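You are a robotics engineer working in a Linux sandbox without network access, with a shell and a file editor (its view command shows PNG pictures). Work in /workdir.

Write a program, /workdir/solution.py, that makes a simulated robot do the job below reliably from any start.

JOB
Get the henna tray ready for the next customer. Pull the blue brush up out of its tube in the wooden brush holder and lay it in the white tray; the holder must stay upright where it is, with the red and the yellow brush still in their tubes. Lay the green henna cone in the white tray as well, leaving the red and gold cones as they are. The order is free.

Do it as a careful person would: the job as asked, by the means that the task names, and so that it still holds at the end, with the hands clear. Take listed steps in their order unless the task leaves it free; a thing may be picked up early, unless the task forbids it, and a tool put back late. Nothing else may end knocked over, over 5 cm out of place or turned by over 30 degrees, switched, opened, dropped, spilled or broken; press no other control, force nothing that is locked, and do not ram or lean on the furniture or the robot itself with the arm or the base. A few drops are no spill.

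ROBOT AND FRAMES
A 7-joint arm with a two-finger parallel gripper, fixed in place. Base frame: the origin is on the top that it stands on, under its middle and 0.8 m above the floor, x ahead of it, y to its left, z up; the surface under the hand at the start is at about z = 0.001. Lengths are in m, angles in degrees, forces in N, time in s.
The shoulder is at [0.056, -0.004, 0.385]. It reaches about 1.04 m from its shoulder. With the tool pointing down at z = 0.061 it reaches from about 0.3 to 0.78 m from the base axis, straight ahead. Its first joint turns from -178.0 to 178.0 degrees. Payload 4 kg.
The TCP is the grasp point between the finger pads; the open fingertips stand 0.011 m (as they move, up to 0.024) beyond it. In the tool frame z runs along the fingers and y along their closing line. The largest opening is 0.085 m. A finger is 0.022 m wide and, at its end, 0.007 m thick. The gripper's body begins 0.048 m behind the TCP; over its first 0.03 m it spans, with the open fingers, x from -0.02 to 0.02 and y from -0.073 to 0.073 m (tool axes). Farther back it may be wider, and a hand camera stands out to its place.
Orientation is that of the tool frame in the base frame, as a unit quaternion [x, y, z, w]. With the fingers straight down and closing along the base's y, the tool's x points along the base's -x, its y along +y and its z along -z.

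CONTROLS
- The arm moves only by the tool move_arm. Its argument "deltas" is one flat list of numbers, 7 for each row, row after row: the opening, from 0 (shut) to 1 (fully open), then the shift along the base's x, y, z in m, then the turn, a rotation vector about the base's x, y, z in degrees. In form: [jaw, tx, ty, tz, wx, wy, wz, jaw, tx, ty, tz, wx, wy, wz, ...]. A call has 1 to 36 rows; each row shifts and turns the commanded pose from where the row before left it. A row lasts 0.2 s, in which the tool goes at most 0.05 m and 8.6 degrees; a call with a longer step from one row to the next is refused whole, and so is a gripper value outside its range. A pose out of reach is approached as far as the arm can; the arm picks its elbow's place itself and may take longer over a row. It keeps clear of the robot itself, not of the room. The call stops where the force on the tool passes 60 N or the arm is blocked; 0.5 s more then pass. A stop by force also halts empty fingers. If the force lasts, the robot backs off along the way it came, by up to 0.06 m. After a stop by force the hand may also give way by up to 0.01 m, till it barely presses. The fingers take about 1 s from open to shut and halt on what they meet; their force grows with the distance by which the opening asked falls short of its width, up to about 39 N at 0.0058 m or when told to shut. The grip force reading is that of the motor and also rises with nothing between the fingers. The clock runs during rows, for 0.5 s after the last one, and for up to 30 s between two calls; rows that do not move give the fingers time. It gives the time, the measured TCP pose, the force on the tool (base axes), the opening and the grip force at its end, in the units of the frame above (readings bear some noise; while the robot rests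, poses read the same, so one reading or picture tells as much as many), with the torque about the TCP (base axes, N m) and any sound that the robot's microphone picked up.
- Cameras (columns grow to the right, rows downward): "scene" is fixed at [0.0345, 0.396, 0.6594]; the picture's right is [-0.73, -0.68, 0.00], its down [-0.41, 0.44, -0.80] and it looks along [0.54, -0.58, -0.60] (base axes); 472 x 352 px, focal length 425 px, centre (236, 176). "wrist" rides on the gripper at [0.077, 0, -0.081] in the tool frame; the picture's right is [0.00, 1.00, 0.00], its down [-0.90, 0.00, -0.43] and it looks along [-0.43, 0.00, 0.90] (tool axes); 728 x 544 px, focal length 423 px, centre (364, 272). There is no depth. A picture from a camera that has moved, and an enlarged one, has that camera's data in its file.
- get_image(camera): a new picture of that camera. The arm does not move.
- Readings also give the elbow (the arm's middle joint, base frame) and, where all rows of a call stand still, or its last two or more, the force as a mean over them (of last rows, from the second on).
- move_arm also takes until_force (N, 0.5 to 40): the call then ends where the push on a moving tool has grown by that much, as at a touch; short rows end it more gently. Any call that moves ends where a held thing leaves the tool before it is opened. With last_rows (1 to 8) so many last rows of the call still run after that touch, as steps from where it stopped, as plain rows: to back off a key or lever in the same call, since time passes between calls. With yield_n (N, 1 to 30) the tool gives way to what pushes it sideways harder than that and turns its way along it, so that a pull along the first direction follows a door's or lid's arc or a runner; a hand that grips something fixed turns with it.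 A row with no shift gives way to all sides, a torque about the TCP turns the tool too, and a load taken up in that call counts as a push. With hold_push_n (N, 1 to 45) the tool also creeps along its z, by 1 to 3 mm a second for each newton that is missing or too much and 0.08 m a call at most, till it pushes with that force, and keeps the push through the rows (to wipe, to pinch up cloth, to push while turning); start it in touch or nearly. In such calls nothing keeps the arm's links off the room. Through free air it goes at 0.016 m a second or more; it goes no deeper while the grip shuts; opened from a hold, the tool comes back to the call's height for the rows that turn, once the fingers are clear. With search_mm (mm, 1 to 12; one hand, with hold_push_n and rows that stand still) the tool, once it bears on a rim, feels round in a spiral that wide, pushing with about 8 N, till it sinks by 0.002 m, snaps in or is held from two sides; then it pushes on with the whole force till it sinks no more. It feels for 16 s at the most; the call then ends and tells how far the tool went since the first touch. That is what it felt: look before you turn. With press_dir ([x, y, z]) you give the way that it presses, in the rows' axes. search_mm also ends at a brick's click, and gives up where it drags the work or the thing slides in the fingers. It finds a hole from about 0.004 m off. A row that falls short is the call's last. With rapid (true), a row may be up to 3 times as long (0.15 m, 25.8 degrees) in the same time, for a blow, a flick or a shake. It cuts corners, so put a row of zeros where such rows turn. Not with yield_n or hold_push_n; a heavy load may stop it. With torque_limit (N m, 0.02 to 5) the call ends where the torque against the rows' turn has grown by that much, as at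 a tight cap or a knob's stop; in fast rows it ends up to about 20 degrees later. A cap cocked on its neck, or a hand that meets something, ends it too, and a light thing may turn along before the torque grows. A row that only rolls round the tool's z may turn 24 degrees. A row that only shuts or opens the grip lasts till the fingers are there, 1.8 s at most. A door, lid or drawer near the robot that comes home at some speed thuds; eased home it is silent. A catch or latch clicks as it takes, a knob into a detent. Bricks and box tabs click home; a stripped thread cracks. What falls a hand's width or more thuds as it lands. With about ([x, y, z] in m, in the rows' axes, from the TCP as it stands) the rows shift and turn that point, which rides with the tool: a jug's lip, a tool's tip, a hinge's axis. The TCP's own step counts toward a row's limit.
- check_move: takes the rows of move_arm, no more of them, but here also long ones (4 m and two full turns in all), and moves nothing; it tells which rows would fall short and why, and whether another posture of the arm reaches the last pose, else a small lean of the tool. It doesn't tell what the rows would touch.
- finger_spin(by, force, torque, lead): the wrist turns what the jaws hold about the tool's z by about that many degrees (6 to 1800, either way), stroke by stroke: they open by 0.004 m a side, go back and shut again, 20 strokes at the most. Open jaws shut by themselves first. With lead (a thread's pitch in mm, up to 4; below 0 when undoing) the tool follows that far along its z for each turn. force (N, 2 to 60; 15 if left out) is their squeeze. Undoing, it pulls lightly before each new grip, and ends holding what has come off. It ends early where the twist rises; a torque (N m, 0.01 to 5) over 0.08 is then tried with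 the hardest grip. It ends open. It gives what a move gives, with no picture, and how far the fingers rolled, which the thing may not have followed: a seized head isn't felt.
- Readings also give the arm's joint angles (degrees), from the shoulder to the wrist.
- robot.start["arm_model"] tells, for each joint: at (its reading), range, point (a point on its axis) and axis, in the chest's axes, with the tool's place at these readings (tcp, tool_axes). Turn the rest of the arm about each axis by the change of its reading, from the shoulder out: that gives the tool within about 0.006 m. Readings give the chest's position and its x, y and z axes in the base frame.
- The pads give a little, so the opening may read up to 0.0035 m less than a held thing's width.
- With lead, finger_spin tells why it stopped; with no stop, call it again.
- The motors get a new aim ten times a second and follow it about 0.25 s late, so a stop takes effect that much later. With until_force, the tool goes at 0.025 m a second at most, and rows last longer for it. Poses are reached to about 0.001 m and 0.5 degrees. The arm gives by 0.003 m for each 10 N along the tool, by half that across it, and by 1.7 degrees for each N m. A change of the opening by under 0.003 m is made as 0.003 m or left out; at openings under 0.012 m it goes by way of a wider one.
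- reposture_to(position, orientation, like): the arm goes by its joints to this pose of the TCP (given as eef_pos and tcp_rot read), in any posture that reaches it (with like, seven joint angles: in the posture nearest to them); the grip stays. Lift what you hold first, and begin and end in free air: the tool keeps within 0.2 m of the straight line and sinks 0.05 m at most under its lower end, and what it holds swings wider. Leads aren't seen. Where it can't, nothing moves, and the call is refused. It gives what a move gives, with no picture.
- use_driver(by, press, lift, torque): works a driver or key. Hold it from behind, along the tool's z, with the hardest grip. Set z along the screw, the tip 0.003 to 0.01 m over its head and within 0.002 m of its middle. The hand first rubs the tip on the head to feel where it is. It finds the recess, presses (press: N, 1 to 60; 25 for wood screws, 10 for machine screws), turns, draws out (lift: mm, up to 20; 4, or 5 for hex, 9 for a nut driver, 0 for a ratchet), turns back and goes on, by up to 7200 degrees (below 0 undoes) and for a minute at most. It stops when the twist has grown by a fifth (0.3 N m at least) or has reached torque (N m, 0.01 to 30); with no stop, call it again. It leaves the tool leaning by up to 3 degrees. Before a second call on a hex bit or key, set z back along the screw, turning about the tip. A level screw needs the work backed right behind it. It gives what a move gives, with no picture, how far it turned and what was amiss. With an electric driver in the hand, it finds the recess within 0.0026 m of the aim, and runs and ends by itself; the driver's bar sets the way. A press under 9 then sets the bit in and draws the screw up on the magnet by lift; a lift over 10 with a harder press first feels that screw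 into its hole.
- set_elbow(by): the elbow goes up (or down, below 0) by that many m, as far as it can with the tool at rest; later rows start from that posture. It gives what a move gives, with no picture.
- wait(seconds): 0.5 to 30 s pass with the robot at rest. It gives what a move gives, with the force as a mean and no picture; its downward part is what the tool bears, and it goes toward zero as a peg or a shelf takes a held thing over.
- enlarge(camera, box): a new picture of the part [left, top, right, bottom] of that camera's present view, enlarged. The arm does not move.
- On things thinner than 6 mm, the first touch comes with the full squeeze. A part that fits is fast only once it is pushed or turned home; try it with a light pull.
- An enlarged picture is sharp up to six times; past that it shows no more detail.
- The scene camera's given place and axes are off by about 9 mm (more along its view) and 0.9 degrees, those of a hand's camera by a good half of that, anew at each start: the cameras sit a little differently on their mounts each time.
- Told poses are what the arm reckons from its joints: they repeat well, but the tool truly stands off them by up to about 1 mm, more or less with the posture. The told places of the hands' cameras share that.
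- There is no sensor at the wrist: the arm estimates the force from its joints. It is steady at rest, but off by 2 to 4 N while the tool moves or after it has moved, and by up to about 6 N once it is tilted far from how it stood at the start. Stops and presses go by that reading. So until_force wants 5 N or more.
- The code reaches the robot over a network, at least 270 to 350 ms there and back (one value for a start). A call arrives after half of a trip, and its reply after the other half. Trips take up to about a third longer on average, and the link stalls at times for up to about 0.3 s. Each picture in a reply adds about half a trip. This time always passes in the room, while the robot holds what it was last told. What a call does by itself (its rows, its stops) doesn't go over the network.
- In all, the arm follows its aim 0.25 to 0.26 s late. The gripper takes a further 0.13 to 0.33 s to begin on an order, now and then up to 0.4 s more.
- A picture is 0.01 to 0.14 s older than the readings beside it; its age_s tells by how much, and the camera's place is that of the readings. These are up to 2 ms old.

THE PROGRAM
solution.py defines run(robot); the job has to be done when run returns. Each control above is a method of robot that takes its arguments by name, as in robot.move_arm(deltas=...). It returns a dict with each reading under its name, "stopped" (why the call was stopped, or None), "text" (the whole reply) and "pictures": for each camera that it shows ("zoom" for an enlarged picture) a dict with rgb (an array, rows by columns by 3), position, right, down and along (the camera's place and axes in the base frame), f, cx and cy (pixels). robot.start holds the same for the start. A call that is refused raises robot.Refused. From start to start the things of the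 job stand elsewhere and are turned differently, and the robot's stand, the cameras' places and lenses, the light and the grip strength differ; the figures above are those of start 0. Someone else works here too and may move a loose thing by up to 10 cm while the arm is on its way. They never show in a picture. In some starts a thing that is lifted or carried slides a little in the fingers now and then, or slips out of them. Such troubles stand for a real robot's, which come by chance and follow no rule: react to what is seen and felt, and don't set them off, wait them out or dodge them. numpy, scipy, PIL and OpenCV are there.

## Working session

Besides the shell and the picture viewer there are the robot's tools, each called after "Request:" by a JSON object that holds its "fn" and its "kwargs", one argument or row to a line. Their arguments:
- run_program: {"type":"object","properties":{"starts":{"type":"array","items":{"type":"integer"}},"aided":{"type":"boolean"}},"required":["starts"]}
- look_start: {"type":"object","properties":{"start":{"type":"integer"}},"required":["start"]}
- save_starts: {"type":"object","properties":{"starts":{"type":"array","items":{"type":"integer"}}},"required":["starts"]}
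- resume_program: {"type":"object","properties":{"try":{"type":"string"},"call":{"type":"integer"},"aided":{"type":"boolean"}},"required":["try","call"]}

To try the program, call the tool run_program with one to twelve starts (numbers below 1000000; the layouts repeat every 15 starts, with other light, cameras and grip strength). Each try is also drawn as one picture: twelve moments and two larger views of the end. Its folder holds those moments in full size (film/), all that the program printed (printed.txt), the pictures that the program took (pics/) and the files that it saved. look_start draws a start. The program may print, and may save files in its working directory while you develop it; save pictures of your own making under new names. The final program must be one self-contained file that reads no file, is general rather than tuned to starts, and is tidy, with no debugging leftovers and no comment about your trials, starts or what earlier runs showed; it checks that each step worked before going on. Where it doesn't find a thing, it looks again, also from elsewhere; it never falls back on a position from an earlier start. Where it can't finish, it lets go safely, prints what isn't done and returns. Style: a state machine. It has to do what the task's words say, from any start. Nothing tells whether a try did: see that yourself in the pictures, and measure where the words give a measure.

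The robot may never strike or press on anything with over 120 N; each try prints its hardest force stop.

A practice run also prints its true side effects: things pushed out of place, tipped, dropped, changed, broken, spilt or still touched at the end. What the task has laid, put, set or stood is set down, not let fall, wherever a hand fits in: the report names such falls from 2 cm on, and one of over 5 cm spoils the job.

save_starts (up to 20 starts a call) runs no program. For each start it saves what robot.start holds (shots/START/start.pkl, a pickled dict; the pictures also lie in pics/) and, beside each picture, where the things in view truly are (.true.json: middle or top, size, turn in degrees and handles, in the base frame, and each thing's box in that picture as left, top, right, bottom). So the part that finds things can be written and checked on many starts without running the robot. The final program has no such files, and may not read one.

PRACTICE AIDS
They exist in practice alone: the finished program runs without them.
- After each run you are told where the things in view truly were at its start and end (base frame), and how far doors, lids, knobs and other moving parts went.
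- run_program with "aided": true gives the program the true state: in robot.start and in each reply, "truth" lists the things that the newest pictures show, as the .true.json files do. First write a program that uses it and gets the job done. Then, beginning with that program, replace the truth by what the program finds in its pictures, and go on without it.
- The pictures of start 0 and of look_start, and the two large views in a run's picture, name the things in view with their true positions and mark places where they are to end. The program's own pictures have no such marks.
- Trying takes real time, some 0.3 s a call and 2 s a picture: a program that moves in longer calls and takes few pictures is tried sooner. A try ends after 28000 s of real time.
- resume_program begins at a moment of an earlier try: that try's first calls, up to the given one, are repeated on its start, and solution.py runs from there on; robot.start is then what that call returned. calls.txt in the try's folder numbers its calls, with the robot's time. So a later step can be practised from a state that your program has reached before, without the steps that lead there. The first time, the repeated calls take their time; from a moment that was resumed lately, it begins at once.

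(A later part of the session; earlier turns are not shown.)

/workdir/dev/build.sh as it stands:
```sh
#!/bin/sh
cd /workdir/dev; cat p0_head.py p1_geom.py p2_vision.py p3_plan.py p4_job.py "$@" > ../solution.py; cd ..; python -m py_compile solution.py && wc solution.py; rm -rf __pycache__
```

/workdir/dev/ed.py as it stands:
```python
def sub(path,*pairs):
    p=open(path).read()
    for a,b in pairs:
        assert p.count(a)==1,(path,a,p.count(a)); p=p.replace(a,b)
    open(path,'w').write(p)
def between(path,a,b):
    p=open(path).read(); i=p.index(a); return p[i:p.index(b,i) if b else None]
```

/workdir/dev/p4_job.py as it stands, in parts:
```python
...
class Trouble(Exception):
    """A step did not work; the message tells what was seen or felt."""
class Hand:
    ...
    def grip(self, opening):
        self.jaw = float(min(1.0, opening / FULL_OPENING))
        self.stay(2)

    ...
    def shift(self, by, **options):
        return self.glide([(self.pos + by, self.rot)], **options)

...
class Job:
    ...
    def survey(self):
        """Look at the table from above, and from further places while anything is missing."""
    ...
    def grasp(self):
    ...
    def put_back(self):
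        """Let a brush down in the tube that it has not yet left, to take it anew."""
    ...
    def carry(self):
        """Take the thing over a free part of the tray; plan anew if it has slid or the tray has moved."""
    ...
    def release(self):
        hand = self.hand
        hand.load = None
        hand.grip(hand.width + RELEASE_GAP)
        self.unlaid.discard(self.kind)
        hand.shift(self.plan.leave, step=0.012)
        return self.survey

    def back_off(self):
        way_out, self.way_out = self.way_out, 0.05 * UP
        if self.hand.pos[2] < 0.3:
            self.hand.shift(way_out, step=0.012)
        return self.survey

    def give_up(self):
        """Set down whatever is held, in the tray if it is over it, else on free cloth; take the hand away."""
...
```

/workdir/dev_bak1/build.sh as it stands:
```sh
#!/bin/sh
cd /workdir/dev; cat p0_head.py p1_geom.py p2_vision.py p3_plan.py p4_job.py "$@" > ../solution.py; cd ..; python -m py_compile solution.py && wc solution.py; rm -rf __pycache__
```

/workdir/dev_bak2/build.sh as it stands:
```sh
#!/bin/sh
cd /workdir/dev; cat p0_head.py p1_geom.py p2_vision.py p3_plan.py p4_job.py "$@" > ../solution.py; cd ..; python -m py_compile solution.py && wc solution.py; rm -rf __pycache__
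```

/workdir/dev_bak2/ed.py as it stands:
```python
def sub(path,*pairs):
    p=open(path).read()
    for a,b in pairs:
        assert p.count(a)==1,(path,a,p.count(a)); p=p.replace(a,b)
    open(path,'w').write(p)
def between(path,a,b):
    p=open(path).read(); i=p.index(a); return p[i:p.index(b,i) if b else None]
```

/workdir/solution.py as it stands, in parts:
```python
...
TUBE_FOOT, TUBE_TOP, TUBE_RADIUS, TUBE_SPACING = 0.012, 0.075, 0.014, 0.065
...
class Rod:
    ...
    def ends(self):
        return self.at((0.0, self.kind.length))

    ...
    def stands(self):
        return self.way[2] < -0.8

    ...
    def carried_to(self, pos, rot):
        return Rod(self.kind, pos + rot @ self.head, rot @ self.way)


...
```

```bash
cd /workdir; dev/build.sh; awk 'length>120{print FILENAME": "FNR": "length}' solution.py; python -m pyflakes solution.py 2>&1 | head; python - <<'EOF'
import ast,re,collections
src=open('solution.py').read(); t=ast.parse(src)
names=[n.name for n in ast.walk(t) if isinstance(n,(ast.FunctionDef,ast.ClassDef))]+[x.id for n in t.body if isinstance(n,ast.Assign) for tg in n.targets for x in ast.walk(tg) if isinstance(x,ast.Name)]
attrs={n.attr for n in ast.walk(t) if isinstance(n,ast.Attribute) and isinstance(n.ctx,ast.Store)}
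print('once:',[n for n in set(names)|attrs if len(re.findall(r'\b'+n+r'\b',src))<2])
for f in ast.walk(t):
    if isinstance(f,ast.FunctionDef):
        st={n.id for n in ast.walk(f) if isinstance(n,ast.Name) and isinstance(n.ctx,ast.Store)}|{a.arg for a in f.args.args}
        ld={n.id for n in ast.walk(f) if isinstance(n,ast.Name) and isinstance(n.ctx,ast.Load)}
        u=st-ld-{'_','self'}
        if u: print(f.name,u)
EOF
grep -n "open(\|pickle\|truth\|import" solution.py; sed -n '/^# -* moving/,$p' solution.py
```

```text
 1429  8573 70427 solution.py
python3.13: No module named pyflakes
once: []
misfit {'looseness'}
7:import itertools
9:import cv2
10:import numpy as np
11:from scipy.optimize import least_squares
12:from scipy.spatial import cKDTree
13:from scipy.spatial.transform import Rotation
# ---------------------------------------------------------------- moving

class Trouble(Exception):
    """A step did not work; the message tells what was seen or felt."""


class Hand:
    """Moves the arm, and keeps its last reading and what it holds."""

    def __init__(self, robot):
        self.robot, self.arm = robot, Arm(robot.start)
        self.jaw = 1.0
        self.load = None    # the held rod, in the tool frame
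        self.note(robot.start)

    def note(self, reading):
        """Take in a reading, and tell whether its move ran to the end."""
        self.pos, self.rot = tool_pose(reading)
        self.width, self.posture = reading["gripper_width"], np.array(reading["joint angles"])
        stopped = reading.get("stopped") or ""
        if self.load and (self.width < 0.002 or "left the tool" in stopped):
            name, self.load = self.load.kind.name, None
            raise Trouble(f"the {name} slipped out of the fingers")
        return not stopped and "out of reach" not in reading.get("text", "")

    def stay(self, rows, **options):
        self.note(self.robot.move_arm(deltas=[self.jaw, 0, 0, 0, 0, 0, 0] * rows, **options))

    def grip(self, opening):
        self.jaw = float(min(1.0, opening / FULL_OPENING))
        self.stay(2)

    def glide(self, poses, step=0.025, **options):
        """Go straight from pose to pose, and tell whether the way was free."""
        rows, pos, rot = [], self.pos, self.rot
        for next_pos, next_rot in poses:
            twist = Rotation.from_matrix(next_rot @ rot.T).as_rotvec(degrees=True)
            count = 1 + int(max(np.linalg.norm(next_pos - pos) / step, np.linalg.norm(twist) / 5))
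            rows += [[self.jaw, *(next_pos - pos) / count, *twist / count]] * count
            pos, rot = next_pos, next_rot
        return all(self.note(self.robot.move_arm(deltas=np.ravel(rows[i:i + 36]).tolist(), **options))
                   for i in range(0, len(rows), 36))

    def shift(self, by, **options):
        return self.glide([(self.pos + by, self.rot)], **options)

    def swing(self, posture):
        """Go by the joints to a posture; where that is refused, by rows along the same way."""
        count = 2 + int(np.abs(posture - self.posture).max() / 12)
        pos, rot, _, _ = self.arm.forward(np.linspace(self.posture, posture, count)[1:])
        try:
            reading = self.robot.reposture_to(position=pos[-1].tolist(), like=posture.tolist(),
                                              orientation=Rotation.from_matrix(rot[-1]).as_quat().tolist())
        except self.robot.Refused:
            return self.glide(zip(pos, rot))
        return self.note(reading)

    def travel(self, posture, scene):
        """Go to a posture by a way that keeps clear of what the scene shows."""
        cloud, verge = (scene.cloud(), scene.verge) if scene else (foot_points(), np.zeros((0, 3)))
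        route = plan_route(self.arm, self.posture, posture, self.width, self.load, cloud, verge)
        if route is None:
            raise Trouble("no free way was found")
        if not all(self.swing(stop) for stop in route):
            raise Trouble("the arm was stopped on its way")

    def travel_to_entry(self, plan, scene):
        """Go to a plan's entry; an empty hand makes the last part along the plan's own direction."""
        before = plan.entry + 0.06 * unit(plan.entry - plan.pos)
        posture, margin = self.arm.follow(before[None], plan.rot[None], plan.posture[None])
        self.travel(posture[0] if margin[0] > 2 and not self.load else plan.posture, scene)
        if not self.glide([(plan.entry, plan.rot)], step=0.015):
            raise Trouble("the arm was stopped on its way")


# ---------------------------------------------------------------- the job

# Where the hand's camera looks from: its place, the spot on the table and the picture's heading.
VIEWS = [((0.61, -0.20, 0.57), (0.57, -0.17), 0), ((0.56, 0.04, 0.58), (0.47, 0.0), 35),
         ((0.48, 0.26, 0.56), (0.43, 0.14), 55)]
SPARE_VIEWS = [((0.40, 0.40, 0.52), (0.25, 0.35), 60), ((0.50, 0.0, 0.50), (0.25, 0.0), 0),
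               ((0.66, 0.08, 0.50), (0.70, 0.05), 20), ((0.52, -0.35, 0.52), (0.50, -0.35), -20)]
SPARE_PLACE = (0.47, -0.03, 90)    # where to look for room for a thing that cannot go in the tray
MAX_TAKES = 6       # approaches to one thing
MAX_DRAGS = 2       # goes at rolling it clear
MAX_CARRIES = 5     # goes at laying it, for each time that it is taken
MAX_TROUBLES = 12
AWKWARD = 4.5       # the cost from which a grasp is too cramped to be tried at once


class Job:
    """The state machine. Each state is a method that returns the next state, or None at the end.

    survey -> choose -> approach -> grasp -> lift -> carry -> lower -> release -> survey -> ... -> report
    A thing that the fingers cannot get round goes choose -> drag -> survey first, and a brush that has
    slid to its very end goes lift -> put_back -> survey.
    A Trouble in any state leads through back_off to a new survey, or in the end to give_up.
    """

    def __init__(self, robot):
        self.robot, self.hand, self.camera = robot, Hand(robot), Camera(robot.start)
        self.scene = self.kind = self.plan = self.opening = None
        self.takes, self.drags = {CONE: 0, BRUSH: 0}, {CONE: 0, BRUSH: 0}
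        self.carries = self.troubles = 0
        self.unlaid = set()           # taken, and not set down by the hand since
        self.blocked = []             # grasps on the way to which the hand met something
        self.doubted = None           # the rod that a close look last failed to bear out
        self.tray_doubted = False
        self.way_out = 0.05 * UP

    def run(self):
        state = self.survey
        while state:
            try:
                state = state()
            except (Trouble, self.robot.Refused, ValueError) as trouble:
                print(f"{state.__name__}: {trouble}")
                self.troubles += 1
                if self.troubles < MAX_TROUBLES:
                    state = self.back_off
                else:
                    state = self.give_up if self.troubles < MAX_TROUBLES + 3 else self.report

    # What the states share

    def shoot(self):
        return self.robot.get_image(camera="wrist")["pictures"]["wrist"]

    def picture(self, shot):
        return Picture(self.camera, shot, self.hand.width, self.hand.load)

    def shoot_from(self, place, spot, heading):
        hand, camera = self.hand, self.camera
        along = unit(np.subtract((*spot, 0.0), place))
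        right = unit(np.cross(along, turn(UP, heading)[:, 0]))
        rot = np.stack([right, np.cross(along, right), along], 1) @ camera.given_axes.T
        hand.travel(hand.arm.solve((place - rot @ camera.given_place)[None], rot[None])[0][0], self.scene)
        if not hand.load and hand.jaw < 1:
            hand.grip(FULL_OPENING)
        return self.shoot()

    def look_at_load(self):
        """Bring the held rod's place in the hand up to date; gives the picture."""
        shot = self.shoot()
        self.hand.load = find_held(self.picture(shot), self.hand.load)
        return self.picture(shot)

    def load_ends(self):
        return self.hand.load.carried_to(self.hand.pos, self.hand.rot).ends()

    def done(self, kind):
        return self.scene.in_tray(kind) and kind not in self.unlaid

    # The states

    def survey(self):
        """Look at the table from above, and from further places while anything is missing."""
        hand, camera, first = self.hand, self.camera, self.scene is None
        if first:
            hand.shift(max(0.0, 0.36 - hand.pos[2]) * UP, step=0.04)
        shots = [self.shoot_from(*view) for view in VIEWS[::1 if hand.pos[1] < 0.03 else -1]]
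        if first:
            camera.balance(shots)
            fit(camera, [FingerTrack(camera, shots)], learn=True)
        kinds = [k for k in (CONE, BRUSH, *OTHER_BRUSHES) if not (hand.load and hand.load.kind is k)]
        for spare in (None, *SPARE_VIEWS):
            shots += [self.shoot_from(*spare)] if spare else []
            pictures = [self.picture(shot) for shot in shots]
            tray_track = find_tray(camera, pictures)
            if tray_track:
                self.scene = Scene(camera, pictures, tray_track, kinds, learn=self.scene is None)
                if len(self.scene.tracks) == len(kinds):
                    break
        if not tray_track:
            print("survey: the white tray was not found")
            return self.give_up
        return self.carry if hand.load else self.choose

    def choose(self):
        """Pick the next thing that is not yet laid in the tray and that the hand can get at."""
        hand, scene = self.hand, self.scene
        for kind in (CONE, BRUSH):
            if kind not in scene.tracks or self.done(kind) or self.takes[kind] >= MAX_TAKES:
                continue
            self.kind, rod, cloud = kind, scene.tracks[kind].rod, scene.cloud(but=kind)
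            floor, underside = ground_under(rod, scene.tray), rod.ends()[:, 2] - kind.radii
            ground, lies_flat = max(floor, underside.min() - 0.004), underside.max() < floor + 0.007
            cost, self.plan = np.inf, None
            for opening, extra_cost in ((kind.girth + 0.022, 0.0), (kind.girth + 0.012, 1.5)):
                plan = plan_grasp(hand.arm, hand.posture, rod, opening, cloud, ground, self.blocked)
                if plan and plan.cost + extra_cost < cost:
                    cost, self.plan, self.opening = plan.cost + extra_cost, plan, opening
            if cost > AWKWARD and lies_flat and self.drags[kind] < MAX_DRAGS:
                plan = plan_dragging(hand.arm, hand.posture, rod, cloud)
                if plan:
                    self.plan = plan
                    self.drags[kind] += 1
                    return self.drag
            if self.plan:
                self.takes[kind] += 1
                return self.approach
            print(f"choose: the hand cannot get at the {kind.name}")
        return self.report

    def drag(self):
        """Press the shut fingertips lightly on the thing and roll it away from what hems it in."""
        hand, plan = self.hand, self.plan
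        hand.grip(0.0)
        hand.travel_to_entry(plan, self.scene)
        hand.glide([(plan.pos + 0.012 * UP, plan.rot)], step=0.005, until_force=8)
        hand.glide([(plan.pos - 0.008 * UP, plan.rot)], step=0.002, until_force=6)
        if abs(hand.pos[2] - plan.pos[2]) > 0.007:
            raise Trouble(f"the fingertips did not come to rest on the {self.kind.name}")
        press = {"hold_push_n": 7, "press_dir": [0, 0, -1]}
        hand.stay(6, **press)
        hand.shift(plan.leave, step=0.0012, **press)
        hand.shift(plan.entry - plan.pos, step=0.012)
        return self.survey

    def approach(self):
        """Bring the open fingers round the thing in steps, looking after each that it is still there."""
        hand, plan, track = self.hand, self.plan, self.scene.tracks[self.kind]
        planned = track.rod
        s = pinch(planned.seen_from(plan.pos, plan.rot))
        confirmed = self.doubted and self.doubted.apart(planned) < 0.008
        hand.grip(self.opening)
        hand.travel_to_entry(plan, self.scene)
        self.way_out = plan.entry - plan.pos
        for part in (0.45, 0.0, None):
            picture, state = self.picture(self.shoot()), track.state
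            track.gather([picture], 0.008)
            fit(self.camera, [track])
            if picture.belies(track.rod) or track.rod.apart(planned) > 0.015:
                if not confirmed:
                    self.doubted = planned
                    raise Trouble(f"the {self.kind.name} does not show where it was seen before")
                track.edges.pop(picture, None)
                track.state = state
            if part is not None:
                aim = plan.pos + part * self.way_out + (track.rod.at(s) - planned.at(s)) * (1, 1, planned.stands())
                hand.glide([(aim, plan.rot)], step=0.005, until_force=8)
                if np.linalg.norm(hand.pos - aim) > 0.004:
                    self.blocked.append(plan)
                    raise Trouble(f"the hand stopped short of the {self.kind.name}")
        return self.grasp

    def grasp(self):
        hand, kind, self.doubted = self.hand, self.kind, None
        hand.grip(0.0)
        if not 0.004 < hand.width < kind.girth + 0.004:
            width = hand.width
            hand.grip(self.opening)
            raise Trouble(f"the fingers shut to {1000 * width:.0f} mm, which does not fit the {kind.name}")
        hand.load = self.scene.tracks.pop(kind).rod.seen_from(hand.pos, hand.rot)
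        self.unlaid.add(kind)
        self.carries, self.tray_doubted = 0, False
        return self.lift

    def lift(self):
        """Raise the thing, a brush along its tube, and see that it has come clear."""
        hand = self.hand
        stood = hand.load.carried_to(hand.pos, hand.rot).stands()
        if not hand.shift(self.plan.leave, step=0.005, until_force=14):
            hand.load = None
            hand.grip(self.opening)
            raise Trouble(f"the {self.kind.name} did not come free")
        self.look_at_load()
        low = self.load_ends()[:, 2].min()
        if stood and low < TUBE_TOP - 0.005 and pinch(hand.load) < 0.02:
            return self.put_back
        self.way_out = 0.05 * UP
        lack = (TUBE_TOP + 0.015 if stood else TRAY_RIM + 0.01) - low
        if lack > 0:
            hand.shift((lack + 0.01) * UP, step=0.01)
        return self.carry

    def put_back(self):
        """Let a brush down in the tube that it has not yet left, to take it anew."""
        hand = self.hand
        print(f"put_back: the {self.kind.name} has slid to its end")
        sink = self.load_ends()[:, 2].min() - TUBE_FOOT
        hand.shift(-self.plan.leave * sink / self.plan.leave[2], step=0.005, until_force=6)
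        hand.load = None
        hand.grip(self.opening)
        return self.back_off

    def carry(self):
        """Take the thing over a free part of the tray; plan anew if it has slid or the tray has moved."""
        hand, held = self.hand, self.hand.load
        self.carries += 1
        if self.carries > MAX_CARRIES:
            return self.give_up
        spare = self.kind is CONE and not self.done(BRUSH)
        self.plan = plan_laying(hand.arm, hand.posture, held, hand.width, self.scene.tray, self.scene.cloud(), spare)
        if self.plan is None:
            raise Trouble(f"no way was found to lay the {self.kind.name} in the tray")
        hand.travel_to_entry(self.plan, self.scene)
        picture = self.look_at_load()
        if not self.tray_doubted and not self.scene.tray_stays(picture):
            self.tray_doubted = True
            raise Trouble("the tray's sides are not where they were seen before")
        if hand.load.apart(held) > 0.015 and self.carries < MAX_CARRIES:
            print(f"carry: the {self.kind.name} sits differently in the fingers")
            return self.carry
        return self.lower

    def lower(self):
        """Set the thing on the tray's floor, and see that it is down before letting go."""
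        hand, plan = self.hand, self.plan
        hand.glide([(pos, plan.rot) for pos in lowering_path(hand.load, plan)[1:]], step=0.005, until_force=10)
        self.look_at_load()
        ends = self.load_ends()
        height = (ends[:, 2] - self.kind.radii).mean() - TRAY_FLOOR
        if height < 0.014 + 0.005 * self.carries and self.scene.tray.room(ends).min() > 0:
            return self.release
        print(f"lower: the {self.kind.name} is not down on the tray's floor")
        hand.glide([(plan.entry + 0.02 * UP, plan.rot)], step=0.015)
        self.look_at_load()
        return self.carry

    def release(self):
        hand = self.hand
        hand.load = None
        hand.grip(hand.width + RELEASE_GAP)
        self.unlaid.discard(self.kind)
        hand.shift(self.plan.leave, step=0.012)
        return self.survey

    def back_off(self):
        way_out, self.way_out = self.way_out, 0.05 * UP
        if self.hand.pos[2] < 0.3:
            self.hand.shift(way_out, step=0.012)
        return self.survey

    def give_up(self):
        """Set down whatever is held, in the tray if it is over it, else on free cloth; take the hand away."""
        hand, scene = self.hand, self.scene
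        self.troubles = max(self.troubles, MAX_TROUBLES)
        if hand.load:
            if self.troubles == MAX_TROUBLES and scene.tray.room(self.load_ends()).min() < 0:
                cloth = Tray(*SPARE_PLACE)
                plan = plan_laying(hand.arm, hand.posture, hand.load, hand.width, cloth, scene.cloud(), False)
                if plan:
                    hand.travel_to_entry(plan, scene)
            hand.load = None
            room = hand.pos[2] + lowest(hand.rot[None], hand_boxes(hand.width))[0] - TRAY_FLOOR - TIP_GAP
            hand.shift(-room * UP, step=0.005, until_force=7)
            hand.grip(hand.width + RELEASE_GAP)
        hand.shift(max(0.0, 0.25 - hand.pos[2]) * UP)
        return self.report

    def report(self):
        """Tell what the last survey shows to be left undone."""
        scene = self.scene
        left = [f"the {kind.name} was not seen lying in the tray"
                for kind in (CONE, BRUSH) if not (scene and scene.in_tray(kind))]
        left += [f"the {kind.name} was not seen standing in its tube"
                 for kind in OTHER_BRUSHES if scene and kind not in scene.tracks]
        print("Not done: " + "; ".join(left) if left else "Done: the green cone and the blue brush lie in the tray.")


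def run(robot):
    Job(robot).run()
```

```bash
cd /workdir; python - <<'EOF'
exec(open('dev/ed.py').read())
P='dev/p4_job.py'
sub(P,
('''            hand.load = None
            hand.grip(self.opening)
            raise Trouble(f"the {self.kind.name} did not come free")
''','''            print(f"lift: the {self.kind.name} did not come free")
            self.blocked.append(self.plan)
            return self.put_back
'''),
('''< 0.02:
            return self.put_back
''','''< 0.02:
            print(f"lift: the {self.kind.name} has slid to its end")
            return self.put_back
'''),
(between(P,"    def put_back(self):","    def carry(self):"),
'''    def put_back(self):
        """Let the thing down where it was taken from, to take it anew."""
        hand, plan = self.hand, self.plan
        rod = hand.load.carried_to(hand.pos, hand.rot)
        sink = min(hand.pos[2] - plan.pos[2], rod.ends()[:, 2].min() - TUBE_FOOT * rod.stands())
        hand.shift(-plan.leave * max(0.0, sink) / plan.leave[2], step=0.005, until_force=6)
        hand.load = None
        hand.grip(self.opening)
        return self.back_off

'''),
('''    A thing that the fingers cannot get round goes choose -> drag -> survey first, and a brush that has
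    slid to its very end goes lift -> put_back -> survey.
    A Trouble in any state leads through back_off to a new survey, or in the end to give_up.
''','''    A thing that the fingers cannot get round goes choose -> drag -> survey first; one that sticks, or slides
    to its very end, goes lift -> put_back -> back_off. A Trouble, a refused call or a fit that fails
    leads through back_off to a new survey, and after too many of them to give_up.
'''),
("# grasps on the way to which the hand met something","# grasps at which the hand met something"),
('''    def grasp(self):
''','''    def grasp(self):
        """Shut the fingers, and feel by their opening that the thing is between them."""
'''),
('''    def release(self):
''','''    def release(self):
        """Open just enough to let go, and rise; the survey that follows shows how the thing lies."""
'''),
('''    def back_off(self):
''','''    def back_off(self):
        """Withdraw the way the hand came, or else upward."""
'''),
)
EOF
dev/build.sh; awk 'length>120' solution.py
```

```text
 1433  8623 70821 solution.py
```

Request:
{"fn": "run_program", "kwargs": {
  "starts": [1005,1006,1007,1008,1009,1010,1011,1012,1013,1014,1015,1016]
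}}

```text
start 1005: the program ran to its end; ended at 139 s after 61 calls; force stops 0; side effects: none; picture: runs/019_start1005/film.png
truly, at the start (base frame, m): blue dye brush middle [0.484, 0.135, 0.097], turned -45.0 degrees; henna cone tray top [0.782, -0.168, 0.006], turned 78.0 degrees; henna cone middle [0.577, 0.017, 0.01], turned -63.0 degrees; red dye brush middle [0.438, 0.181, 0.097], turned -45.0 degrees; yellow dye brush middle [0.53, 0.089, 0.097], turned -45.0 degrees; brush stand middle [0.479, 0.129, 0.037], turned -45.0 degrees; butterfly design book middle [0.259, 0.264, 0.007], turned 136.0 degrees
truly, at the end (base frame, m): blue dye brush middle [0.814, -0.145, 0.011], turned 145.0 degrees; henna cone tray top [0.782, -0.168, 0.006], turned 78.0 degrees; henna cone middle [0.757, -0.114, 0.016], turned -11.0 degrees; red dye brush middle [0.438, 0.181, 0.097], turned -45.0 degrees; yellow dye brush middle [0.53, 0.089, 0.097], turned -45.0 degrees; brush stand middle [0.479, 0.129, 0.037], turned -45.0 degrees
Done: the green cone and the blue brush lie in the tray.

start 1006: the program ran to its end; ended at 264 s after 111 calls; force stops 0; side effects: none; picture: runs/019_start1006/film.png
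truly, at the start (base frame, m): blue dye brush middle [0.46, 0.234, 0.097], turned -45.0 degrees; henna cone tray top [0.774, -0.125, 0.006], turned 117.0 degrees; henna cone middle [0.465, 0.115, 0.01], turned -139.0 degrees; red dye brush middle [0.414, 0.28, 0.097], turned -45.0 degrees; yellow dye brush middle [0.506, 0.188, 0.097], turned -45.0 degrees; brush stand middle [0.455, 0.229, 0.037], turned -45.0 degrees; henna cone tray middle [0.774, -0.125, 0.015], turned 117.0 degrees; price stand middle [0.462, -0.259, 0.05], turned 135.0 degrees; henna cone middle [0.822, -0.217, 0.016], turned 116.0 degrees
truly, at the end (base frame, m): blue dye brush middle [0.771, -0.087, 0.011], turned 25.0 degrees; henna cone tray top [0.774, -0.125, 0.006], turned 117.0 degrees; henna cone middle [0.711, -0.099, 0.016], turned 27.0 degrees; red dye brush middle [0.414, 0.28, 0.097], turned -45.0 degrees; yellow dye brush middle [0.506, 0.188, 0.097], turned -45.0 degrees; brush stand middle [0.455, 0.229, 0.037], turned -45.0 degrees
approach: the green cone does not show where it was seen before
carry: the tray's sides are not where they were seen before
carry: the tray's sides are not where they were seen before
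Done: the green cone and the blue brush lie in the tray.

start 1007: the program ran to its end; ended at 142 s after 61 calls; force stops 0; side effects: none; picture: runs/019_start1007/film.png
truly, at the start (base frame, m): blue dye brush middle [0.448, 0.171, 0.097], turned -45.0 degrees; henna cone tray top [0.767, -0.168, 0.006], turned 47.0 degrees; henna cone middle [0.655, 0.011, 0.01], turned 136.0 degrees; red dye brush middle [0.402, 0.217, 0.097], turned -45.0 degrees; yellow dye brush middle [0.494, 0.125, 0.097], turned -45.0 degrees; brush stand middle [0.443, 0.166, 0.037], turned -45.0 degrees; butterfly design book middle [0.223, 0.3, 0.007], turned 136.0 degrees
truly, at the end (base frame, m): blue dye brush middle [0.801, -0.163, 0.011], turned 136.0 degrees; henna cone tray top [0.767, -0.168, 0.006], turned 47.0 degrees; henna cone middle [0.757, -0.121, 0.016], turned 137.0 degrees; red dye brush middle [0.402, 0.217, 0.097], turned -45.0 degrees; yellow dye brush middle [0.494, 0.125, 0.097], turned -45.0 degrees; brush stand middle [0.443, 0.166, 0.037], turned -45.0 degrees
Done: the green cone and the blue brush lie in the tray.

start 1008: the program ran to its end; ended at 180 s after 76 calls; force stops 0; side effects: none; picture: runs/019_start1008/film.png
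truly, at the start (base frame, m): blue dye brush middle [0.34, 0.185, 0.097], turned -45.0 degrees; henna cone tray top [0.663, -0.095, 0.006], turned 78.0 degrees; henna cone middle [0.488, 0.166, 0.01], turned 65.0 degrees; red dye brush middle [0.294, 0.231, 0.097], turned -45.0 degrees; yellow dye brush middle [0.386, 0.139, 0.097], turned -45.0 degrees; brush stand middle [0.335, 0.18, 0.037], turned -45.0 degrees; henna cone middle [0.636, -0.227, 0.016], turned 79.0 degrees; henna cone middle [0.643, -0.196, 0.016], turned 77.0 degrees; price stand middle [0.342, -0.308, 0.05], turned 135.0 degrees; henna cone tray middle [0.663, -0.095, 0.015], turned 78.0 degrees
truly, at the end (base frame, m): blue dye brush middle [0.696, -0.074, 0.011], turned -12.0 degrees; henna cone tray top [0.663, -0.095, 0.006], turned 78.0 degrees; henna cone middle [0.637, -0.041, 0.016], turned -12.0 degrees; red dye brush middle [0.294, 0.231, 0.097], turned -45.0 degrees; yellow dye brush middle [0.386, 0.139, 0.097], turned -45.0 degrees; brush stand middle [0.335, 0.18, 0.037], turned -45.0 degrees
approach: the green cone does not show where it was seen before
Done: the green cone and the blue brush lie in the tray.

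start 1009: the program ran to its end; ended at 153 s after 64 calls; force stops 0; side effects: none; picture: runs/019_start1009/film.png
truly, at the start (base frame, m): blue dye brush middle [0.482, 0.137, 0.097], turned -45.0 degrees; henna cone tray top [0.668, -0.174, 0.006], turned -139.0 degrees; henna cone middle [0.589, 0.128, 0.01], turned -148.0 degrees; red dye brush middle [0.436, 0.183, 0.097], turned -45.0 degrees; yellow dye brush middle [0.528, 0.091, 0.097], turned -45.0 degrees; brush stand middle [0.477, 0.132, 0.037], turned -45.0 degrees; price stand middle [0.484, -0.356, 0.05], turned 135.0 degrees; henna cone tray middle [0.668, -0.174, 0.015], turned -139.0 degrees
truly, at the end (base frame, m): blue dye brush middle [0.647, -0.223, 0.011], turned -45.0 degrees; henna cone tray top [0.668, -0.174, 0.006], turned -139.0 degrees; henna cone middle [0.611, -0.174, 0.016], turned 130.0 degrees; red dye brush middle [0.436, 0.183, 0.097], turned -45.0 degrees; yellow dye brush middle [0.528, 0.091, 0.097], turned -45.0 degrees; brush stand middle [0.477, 0.132, 0.037], turned -45.0 degrees
Done: the green cone and the blue brush lie in the tray.

start 1010: the program ran to its end; ended at 157 s after 64 calls; force stops 0; side effects: none; picture: runs/019_start1010/film.png
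truly, at the start (base frame, m): blue dye brush middle [0.471, 0.147, 0.097], turned -45.0 degrees; henna cone tray top [0.738, -0.164, 0.006], turned -43.0 degrees; henna cone middle [0.464, -0.023, 0.01], turned -71.0 degrees; red dye brush middle [0.425, 0.193, 0.097], turned -45.0 degrees; yellow dye brush middle [0.517, 0.101, 0.097], turned -45.0 degrees; brush stand middle [0.466, 0.142, 0.037], turned -45.0 degrees; henna cone middle [0.64, -0.072, 0.016], turned -42.0 degrees; henna cone middle [0.662, -0.094, 0.016], turned -44.0 degrees; price stand middle [0.473, -0.346, 0.05], turned 135.0 degrees; henna cone tray middle [0.738, -0.164, 0.015], turned -43.0 degrees
truly, at the end (base frame, m): blue dye brush middle [0.776, -0.184, 0.011], turned -144.0 degrees; henna cone tray top [0.738, -0.164, 0.006], turned -43.0 degrees; henna cone middle [0.728, -0.204, 0.016], turned 47.0 degrees; red dye brush middle [0.425, 0.193, 0.097], turned -45.0 degrees; yellow dye brush middle [0.517, 0.101, 0.097], turned -45.0 degrees; brush stand middle [0.466, 0.142, 0.037], turned -45.0 degrees
Done: the green cone and the blue brush lie in the tray.

start 1011: the program ran to its end; ended at 154 s after 67 calls; force stops 0; side effects: none; picture: runs/019_start1011/film.png
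truly, at the start (base frame, m): blue dye brush middle [0.455, 0.163, 0.097], turned -45.0 degrees; henna cone tray top [0.69, -0.119, 0.006], turned 36.0 degrees; henna cone middle [0.412, -0.045, 0.01], turned -145.0 degrees; red dye brush middle [0.41, 0.209, 0.097], turned -45.0 degrees; yellow dye brush middle [0.501, 0.117, 0.097], turned -45.0 degrees; brush stand middle [0.45, 0.158, 0.037], turned -45.0 degrees; henna cone middle [0.607, -0.18, 0.016], turned 35.0 degrees; henna cone middle [0.581, -0.198, 0.016], turned 37.0 degrees; henna cone tray middle [0.69, -0.119, 0.015], turned 36.0 degrees; price stand middle [0.458, -0.33, 0.05], turned 135.0 degrees
truly, at the end (base frame, m): blue dye brush middle [0.726, -0.124, 0.011], turned 129.0 degrees; henna cone tray top [0.69, -0.119, 0.006], turned 36.0 degrees; henna cone middle [0.696, -0.071, 0.016], turned -54.0 degrees; red dye brush middle [0.41, 0.209, 0.097], turned -45.0 degrees; yellow dye brush middle [0.501, 0.117, 0.097], turned -45.0 degrees; brush stand middle [0.45, 0.158, 0.037], turned -45.0 degrees
carry: the green cone sits differently in the fingers
Done: the green cone and the blue brush lie in the tray.

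start 1012: the program ran to its end; ended at 146 s after 64 calls; force stops 0; side effects: none; picture: runs/019_start1012/film.png
truly, at the start (base frame, m): blue dye brush middle [0.423, 0.195, 0.097], turned -45.0 degrees; henna cone tray top [0.672, -0.224, 0.006], turned -46.0 degrees; henna cone middle [0.618, 0.157, 0.01], turned 75.0 degrees; red dye brush middle [0.377, 0.241, 0.097], turned -45.0 degrees; yellow dye brush middle [0.469, 0.149, 0.097], turned -45.0 degrees; brush stand middle [0.418, 0.19, 0.037], turned -45.0 degrees; butterfly design book middle [0.199, 0.325, 0.007], turned 136.0 degrees
truly, at the end (base frame, m): blue dye brush middle [0.707, -0.244, 0.011], turned 28.0 degrees; henna cone tray top [0.672, -0.224, 0.006], turned -46.0 degrees; henna cone middle [0.666, -0.269, 0.016], turned 45.0 degrees; red dye brush middle [0.377, 0.241, 0.097], turned -45.0 degrees; yellow dye brush middle [0.469, 0.149, 0.097], turned -45.0 degrees; brush stand middle [0.418, 0.19, 0.037], turned -45.0 degrees
Done: the green cone and the blue brush lie in the tray.

start 1013: the program ran to its end; ended at 368 s after 157 calls; force stops 0; side effects: none; picture: runs/019_start1013/film.png
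truly, at the start (base frame, m): blue dye brush middle [0.349, 0.123, 0.097], turned -45.0 degrees; henna cone tray top [0.756, -0.186, 0.006], turned 67.0 degrees; henna cone middle [0.443, -0.062, 0.01], turned 161.0 degrees; red dye brush middle [0.303, 0.169, 0.097], turned -45.0 degrees; yellow dye brush middle [0.395, 0.077, 0.097], turned -45.0 degrees; brush stand middle [0.344, 0.117, 0.037], turned -45.0 degrees; henna cone middle [0.716, -0.281, 0.016], turned 66.0 degrees; henna cone tray middle [0.756, -0.186, 0.015], turned 67.0 degrees; henna cone middle [0.702, -0.31, 0.016], turned 67.0 degrees; price stand middle [0.351, -0.37, 0.05], turned 135.0 degrees
truly, at the end (base frame, m): blue dye brush middle [0.786, -0.165, 0.011], turned -22.0 degrees; henna cone tray top [0.761, -0.188, 0.006], turned 67.0 degrees; henna cone middle [0.733, -0.143, 0.014], turned 160.0 degrees; red dye brush middle [0.303, 0.169, 0.097], turned -45.0 degrees; yellow dye brush middle [0.395, 0.077, 0.097], turned -45.0 degrees; brush stand middle [0.344, 0.117, 0.037], turned -45.0 degrees
lift: the green cone slipped out of the fingers
carry: the green cone slipped out of the fingers
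carry: the blue brush slipped out of the fingers
carry: the blue brush sits differently in the fingers
Done: the green cone and the blue brush lie in the tray.

start 1014: the program ran to its end; ended at 142 s after 61 calls; force stops 0; side effects: none; picture: runs/019_start1014/film.png
truly, at the start (base frame, m): blue dye brush middle [0.363, 0.137, 0.097], turned -45.0 degrees; henna cone tray top [0.701, -0.235, 0.006], turned 102.0 degrees; henna cone middle [0.528, 0.14, 0.01], turned -133.0 degrees; red dye brush middle [0.317, 0.183, 0.097], turned -45.0 degrees; yellow dye brush middle [0.409, 0.091, 0.097], turned -45.0 degrees; brush stand middle [0.358, 0.132, 0.037], turned -45.0 degrees; price stand middle [0.365, -0.356, 0.05], turned 135.0 degrees; henna cone tray middle [0.701, -0.235, 0.015], turned 102.0 degrees; henna cone middle [0.723, -0.337, 0.016], turned 101.0 degrees; henna cone middle [0.729, -0.367, 0.016], turned 103.0 degrees
truly, at the end (base frame, m): blue dye brush middle [0.726, -0.182, 0.011], turned -153.0 degrees; henna cone tray top [0.701, -0.235, 0.006], turned 102.0 degrees; henna cone middle [0.657, -0.201, 0.016], turned -168.0 degrees; red dye brush middle [0.317, 0.183, 0.097], turned -45.0 degrees; yellow dye brush middle [0.409, 0.091, 0.097], turned -45.0 degrees; brush stand middle [0.358, 0.132, 0.037], turned -45.0 degrees
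Done: the green cone and the blue brush lie in the tray.

start 1015: the program ran to its end; ended at 151 s after 63 calls; force stops 0; side effects: none; picture: runs/019_start1015/film.png
truly, at the start (base frame, m): blue dye brush middle [0.349, 0.123, 0.097], turned -45.0 degrees; henna cone tray top [0.575, -0.225, 0.006], turned 135.0 degrees; henna cone middle [0.416, 0.228, 0.01], turned 40.0 degrees; red dye brush middle [0.303, 0.169, 0.097], turned -45.0 degrees; yellow dye brush middle [0.395, 0.077, 0.097], turned -45.0 degrees; brush stand middle [0.344, 0.118, 0.037], turned -45.0 degrees; butterfly design book middle [0.125, 0.252, 0.007], turned 136.0 degrees
truly, at the end (base frame, m): blue dye brush middle [0.53, -0.214, 0.011], turned 46.0 degrees; henna cone tray top [0.575, -0.225, 0.006], turned 135.0 degrees; henna cone middle [0.57, -0.169, 0.016], turned 45.0 degrees; red dye brush middle [0.303, 0.169, 0.097], turned -45.0 degrees; yellow dye brush middle [0.395, 0.077, 0.097], turned -45.0 degrees; brush stand middle [0.344, 0.118, 0.037], turned -45.0 degrees
Done: the green cone and the blue brush lie in the tray.

start 1016: the program ran to its end; ended at 136 s after 61 calls; force stops 0; side effects: none; picture: runs/019_start1016/film.png
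truly, at the start (base frame, m): blue dye brush middle [0.478, 0.252, 0.097], turned -45.0 degrees; henna cone tray top [0.745, -0.131, 0.006], turned 80.0 degrees; henna cone middle [0.484, -0.029, 0.01], turned -18.0 degrees; red dye brush middle [0.432, 0.298, 0.097], turned -45.0 degrees; yellow dye brush middle [0.524, 0.206, 0.097], turned -45.0 degrees; brush stand middle [0.473, 0.247, 0.037], turned -45.0 degrees; butterfly design book middle [0.254, 0.381, 0.007], turned 136.0 degrees
truly, at the end (base frame, m): blue dye brush middle [0.772, -0.105, 0.011], turned 152.0 degrees; henna cone tray top [0.745, -0.131, 0.006], turned 80.0 degrees; henna cone middle [0.716, -0.088, 0.016], turned -10.0 degrees; red dye brush middle [0.432, 0.297, 0.097], turned -45.0 degrees; yellow dye brush middle [0.524, 0.206, 0.097], turned -45.0 degrees; brush stand middle [0.473, 0.246, 0.037], turned -45.0 degrees
Done: the green cone and the blue brush lie in the tray.
```

View /workdir/runs/019_start1013/film.png

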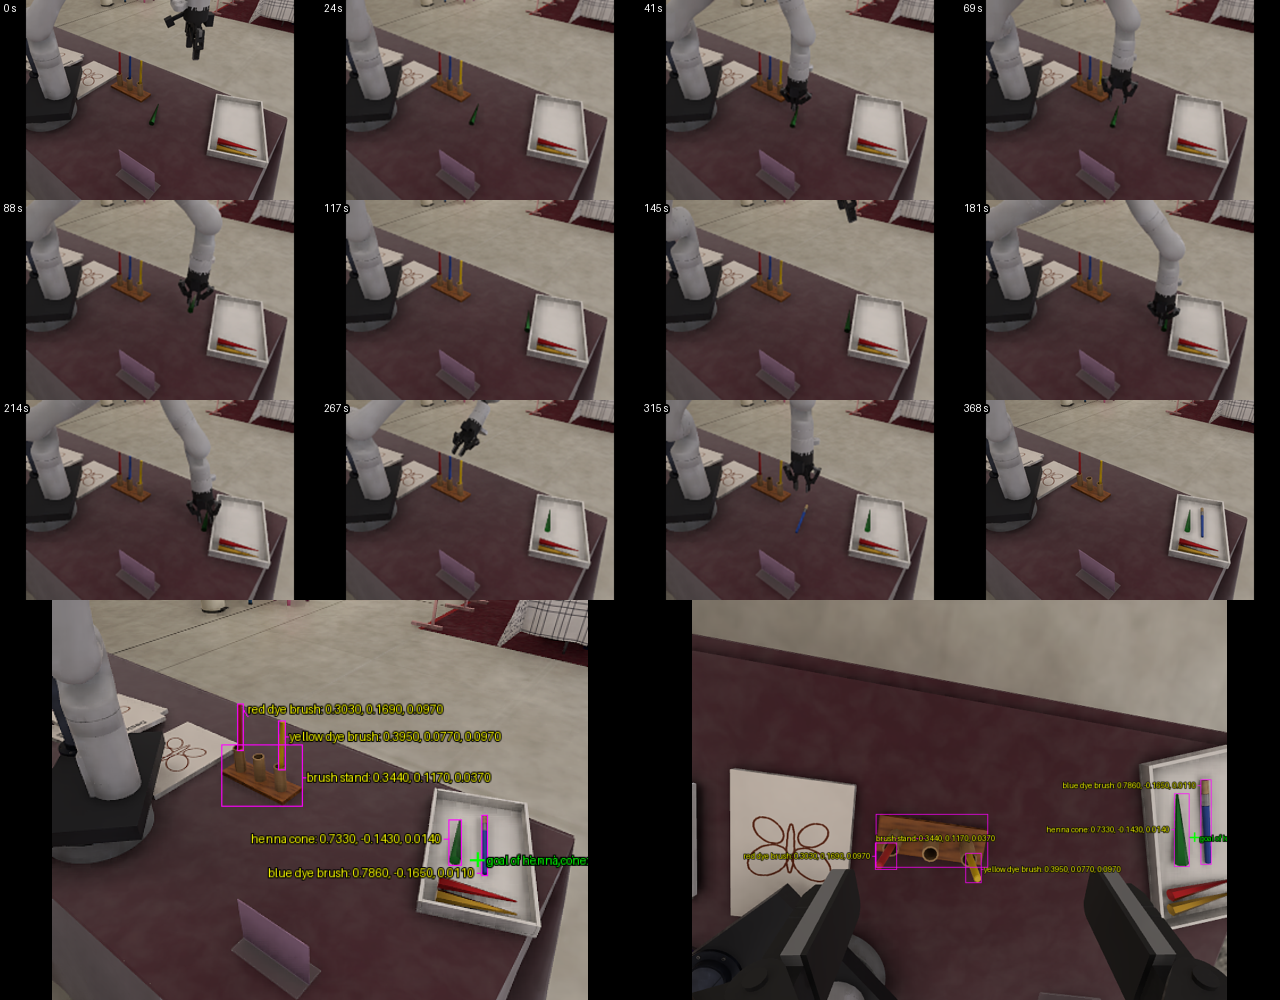

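View /workdir/runs/019_start1006/film.png

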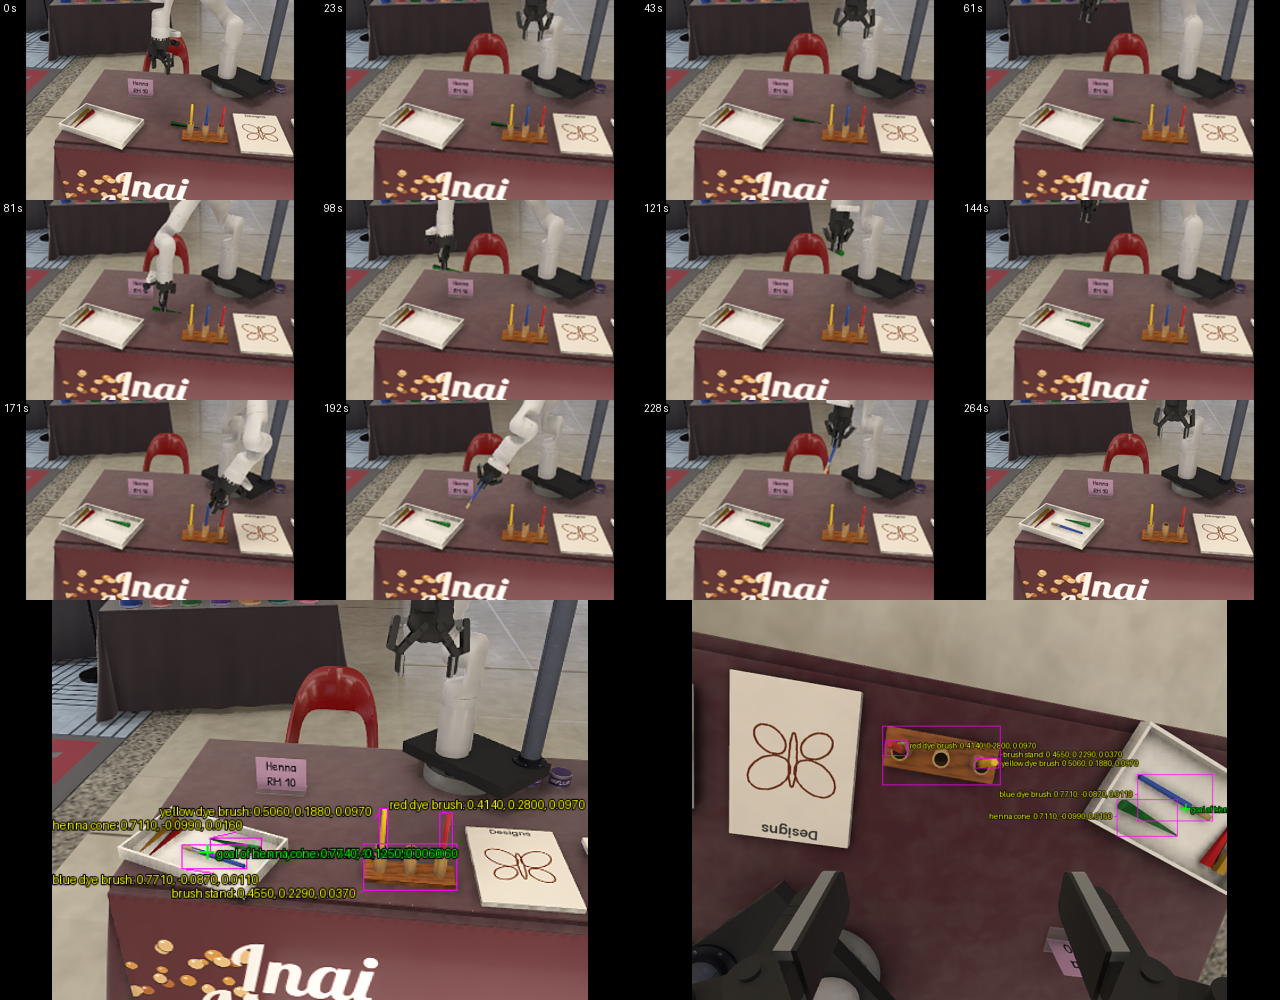

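```bash
cd /workdir; cp solution.py solution_019.bak; cat > dev/meas.py <<'EOF'
import numpy as np,sys
def room(tx,ty,ta,x,y,a,half):
    d=np.array([-np.sin(np.radians(a)),np.cos(np.radians(a))]); c,s=np.cos(np.radians(ta)),np.sin(np.radians(ta))
    e=np.array([[x-tx,y-ty]])+np.array([[half],[-half]])*d
    return 1000*(np.array([.161,.091])-np.abs(e@np.array([[c,-s],[s,c]]))).min()
for l in sys.stdin:
    v=[float(x) for x in l.split()]
    print(int(v[0]),'brush ends %.0f mm inside, cone ends %.0f mm inside'%(room(*v[1:4],*v[4:7],.085),room(*v[1:4],*v[7:10],.07)))
EOF
python dev/meas.py <<'EOF'
1005 .782 -.168 78 .814 -.145 145 .757 -.114 -11
1006 .774 -.125 117 .771 -.087 25 .711 -.099 27
1007 .767 -.168 47 .801 -.163 136 .757 -.121 137
1008 .663 -.095 78 .696 -.074 -12 .637 -.041 -12
1009 .668 -.174 -139 .647 -.223 -45 .611 -.174 130
1010 .738 -.164 -43 .776 -.184 -144 .728 -.204 47
1011 .69 -.119 36 .726 -.124 129 .696 -.071 -54
1012 .672 -.224 -46 .707 -.244 28 .666 -.269 45
1013 .761 -.188 67 .786 -.165 -22 .733 -.143 160
1014 .701 -.235 102 .726 -.182 -153 .657 -.201 -168
1015 .575 -.225 135 .53 -.214 46 .57 -.169 45
1016 .745 -.131 80 .772 -.105 152 .716 -.088 -10
EOF
ls runs/019_start1013 runs/019_start1013/pics | head -40; cat runs/019_start1013/calls.txt | tr '\n' ';' | sed 's/ s / /g; s/reposture_to/R/g; s/move_arm/M/g; s/get_image/I/g'
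```

```text
1005 brush ends 31 mm inside, cone ends 43 mm inside
1006 brush ends 41 mm inside, cone ends 39 mm inside
1007 brush ends 49 mm inside, cone ends 52 mm inside
1008 brush ends 49 mm inside, cone ends 44 mm inside
1009 brush ends 28 mm inside, cone ends 48 mm inside
1010 brush ends 36 mm inside, cone ends 55 mm inside
1011 brush ends 50 mm inside, cone ends 56 mm inside
1012 brush ends 41 mm inside, cone ends 54 mm inside
1013 brush ends 45 mm inside, cone ends 44 mm inside
1014 brush ends 32 mm inside, cone ends 49 mm inside
1015 brush ends 36 mm inside, cone ends 48 mm inside
1016 brush ends 43 mm inside, cone ends 54 mm inside
runs/019_start1013:
calls.txt
film
film.png
pics
printed.txt
solution.py

runs/019_start1013/pics:
000_scene.json
000_scene.png
000_wrist.json
000_wrist.png
004_wrist.json
004_wrist.png
006_wrist.json
006_wrist.png
009_wrist.json
009_wrist.png
015_wrist.json
015_wrist.png
017_wrist.json
017_wrist.png
020_wrist.json
020_wrist.png
028_wrist.json
028_wrist.png
031_wrist.json
031_wrist.png
033_wrist.json
033_wrist.png
039_wrist.json
039_wrist.png
041_wrist.json
041_wrist.png
044_wrist.json
044_wrist.png
048_wrist.json
048_wrist.png
058_wrist.json
1 1.1 M;2 10.8 R;3 11.1 I;4 13.4 R;5 13.8 I;6 16.5 R;7 16.8 I;8 23.7 M;9 27.1 R;10 28.7 M;11 29.1 I;12 32.3 M;13 32.7 I;14 35.6 M;15 36.0 I;16 38.5 M;17 40.8 M;18 43.3 M;19 46.7 R;20 49.4 M;21 49.8 I;22 52.0 R;23 52.4 I;24 55.1 R;25 55.5 I;26 63.9 M;27 67.4 R;28 69.1 M;29 69.4 I;30 72.7 M;31 73.0 I;32 76.3 M;33 76.6 I;34 79.5 M;35 82.9 M;36 83.3 I;37 86.4 R;38 88.2 R;39 90.0 R;40 90.9 R;41 92.8 M;42 96.7 R;43 99.2 M;44 99.5 I;45 101.6 R;46 102.0 I;47 104.7 R;48 105.0 I;49 117.4 M;50 120.8 R;51 122.4 M;52 126.1 M;53 129.1 M;54 131.2 M;55 137.2 M;56 139.5 M;57 142.7 R;58 145.1 M;59 145.5 I;60 147.8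 R;61 148.2 I;62 150.9 R;63 151.2 I;64 160.4 M;65 163.7 R;66 165.6 M;67 169.2 M;68 172.5 M;69 174.5 M;70 180.6 M;71 182.9 M;72 186.2 R;73 188.6 M;74 189.0 I;75 191.3 R;76 191.7 I;77 194.4 R;78 194.8 I;79 202.6 M;80 205.7 R;81 207.3 M;82 207.7 I;83 210.9 M;84 211.2 I;85 214.2 M;86 214.6 I;87 216.8 M;88 220.3 M;89 220.7 I;90 224.1 R;91 225.7 R;92 227.3 R;93 229.0 R;94 230.1 M;95 230.4 I;96 236.1 M;97 236.5 I;98 239.0 M;99 241.1 M;100 245.0 R;101 247.3 M;102 247.7 I;103 249.8 R;104 250.2 I;105 252.9 R;106 253.2 I;107 261.2 M;108 264.8 R;109 266.7 M;110 267.0 I;111 269.8 M;112 270.1 I;113 272.8 M;114 273.2 I;115 275.5 M;116 279.9 M;117 280.3 I;118 284.3 R;119 286.7 R;120 288.9 R;121 290.8 M;122 293.9 R;123 296.3 M;124 296.7 I;125 299.0 R;126 299.3 I;127 302.2 R;128 302.6 I;129 312.2 M;130 315.2 R;131 316.8 M;132 317.2 I;133 320.4 M;134 320.8 I;135 323.8 M;136 324.1 I;137 326.8 M;138 330.3 M;139 330.6 I;140 334.0 R;141 338.3 R;142 339.5 M;143 339.9 I;144 343.0 R;145 344.1 M;146 344.5 I;147 350.2 M;148 350.6 I;149 353.0 M;150 355.0 M;151 359.0 R;152 361.3 M;153 361.6 I;154 363.9 R;155 364.3 I;156 367.0 R;157 367.3 I;
```

Request:
{"fn": "save_starts", "kwargs": {
  "starts": [1006,1013]
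}}

```text
shots/1006: start.pkl, pics/000_scene.true.json, pics/000_wrist.true.json
shots/1013: start.pkl, pics/000_scene.true.json, pics/000_wrist.true.json
```

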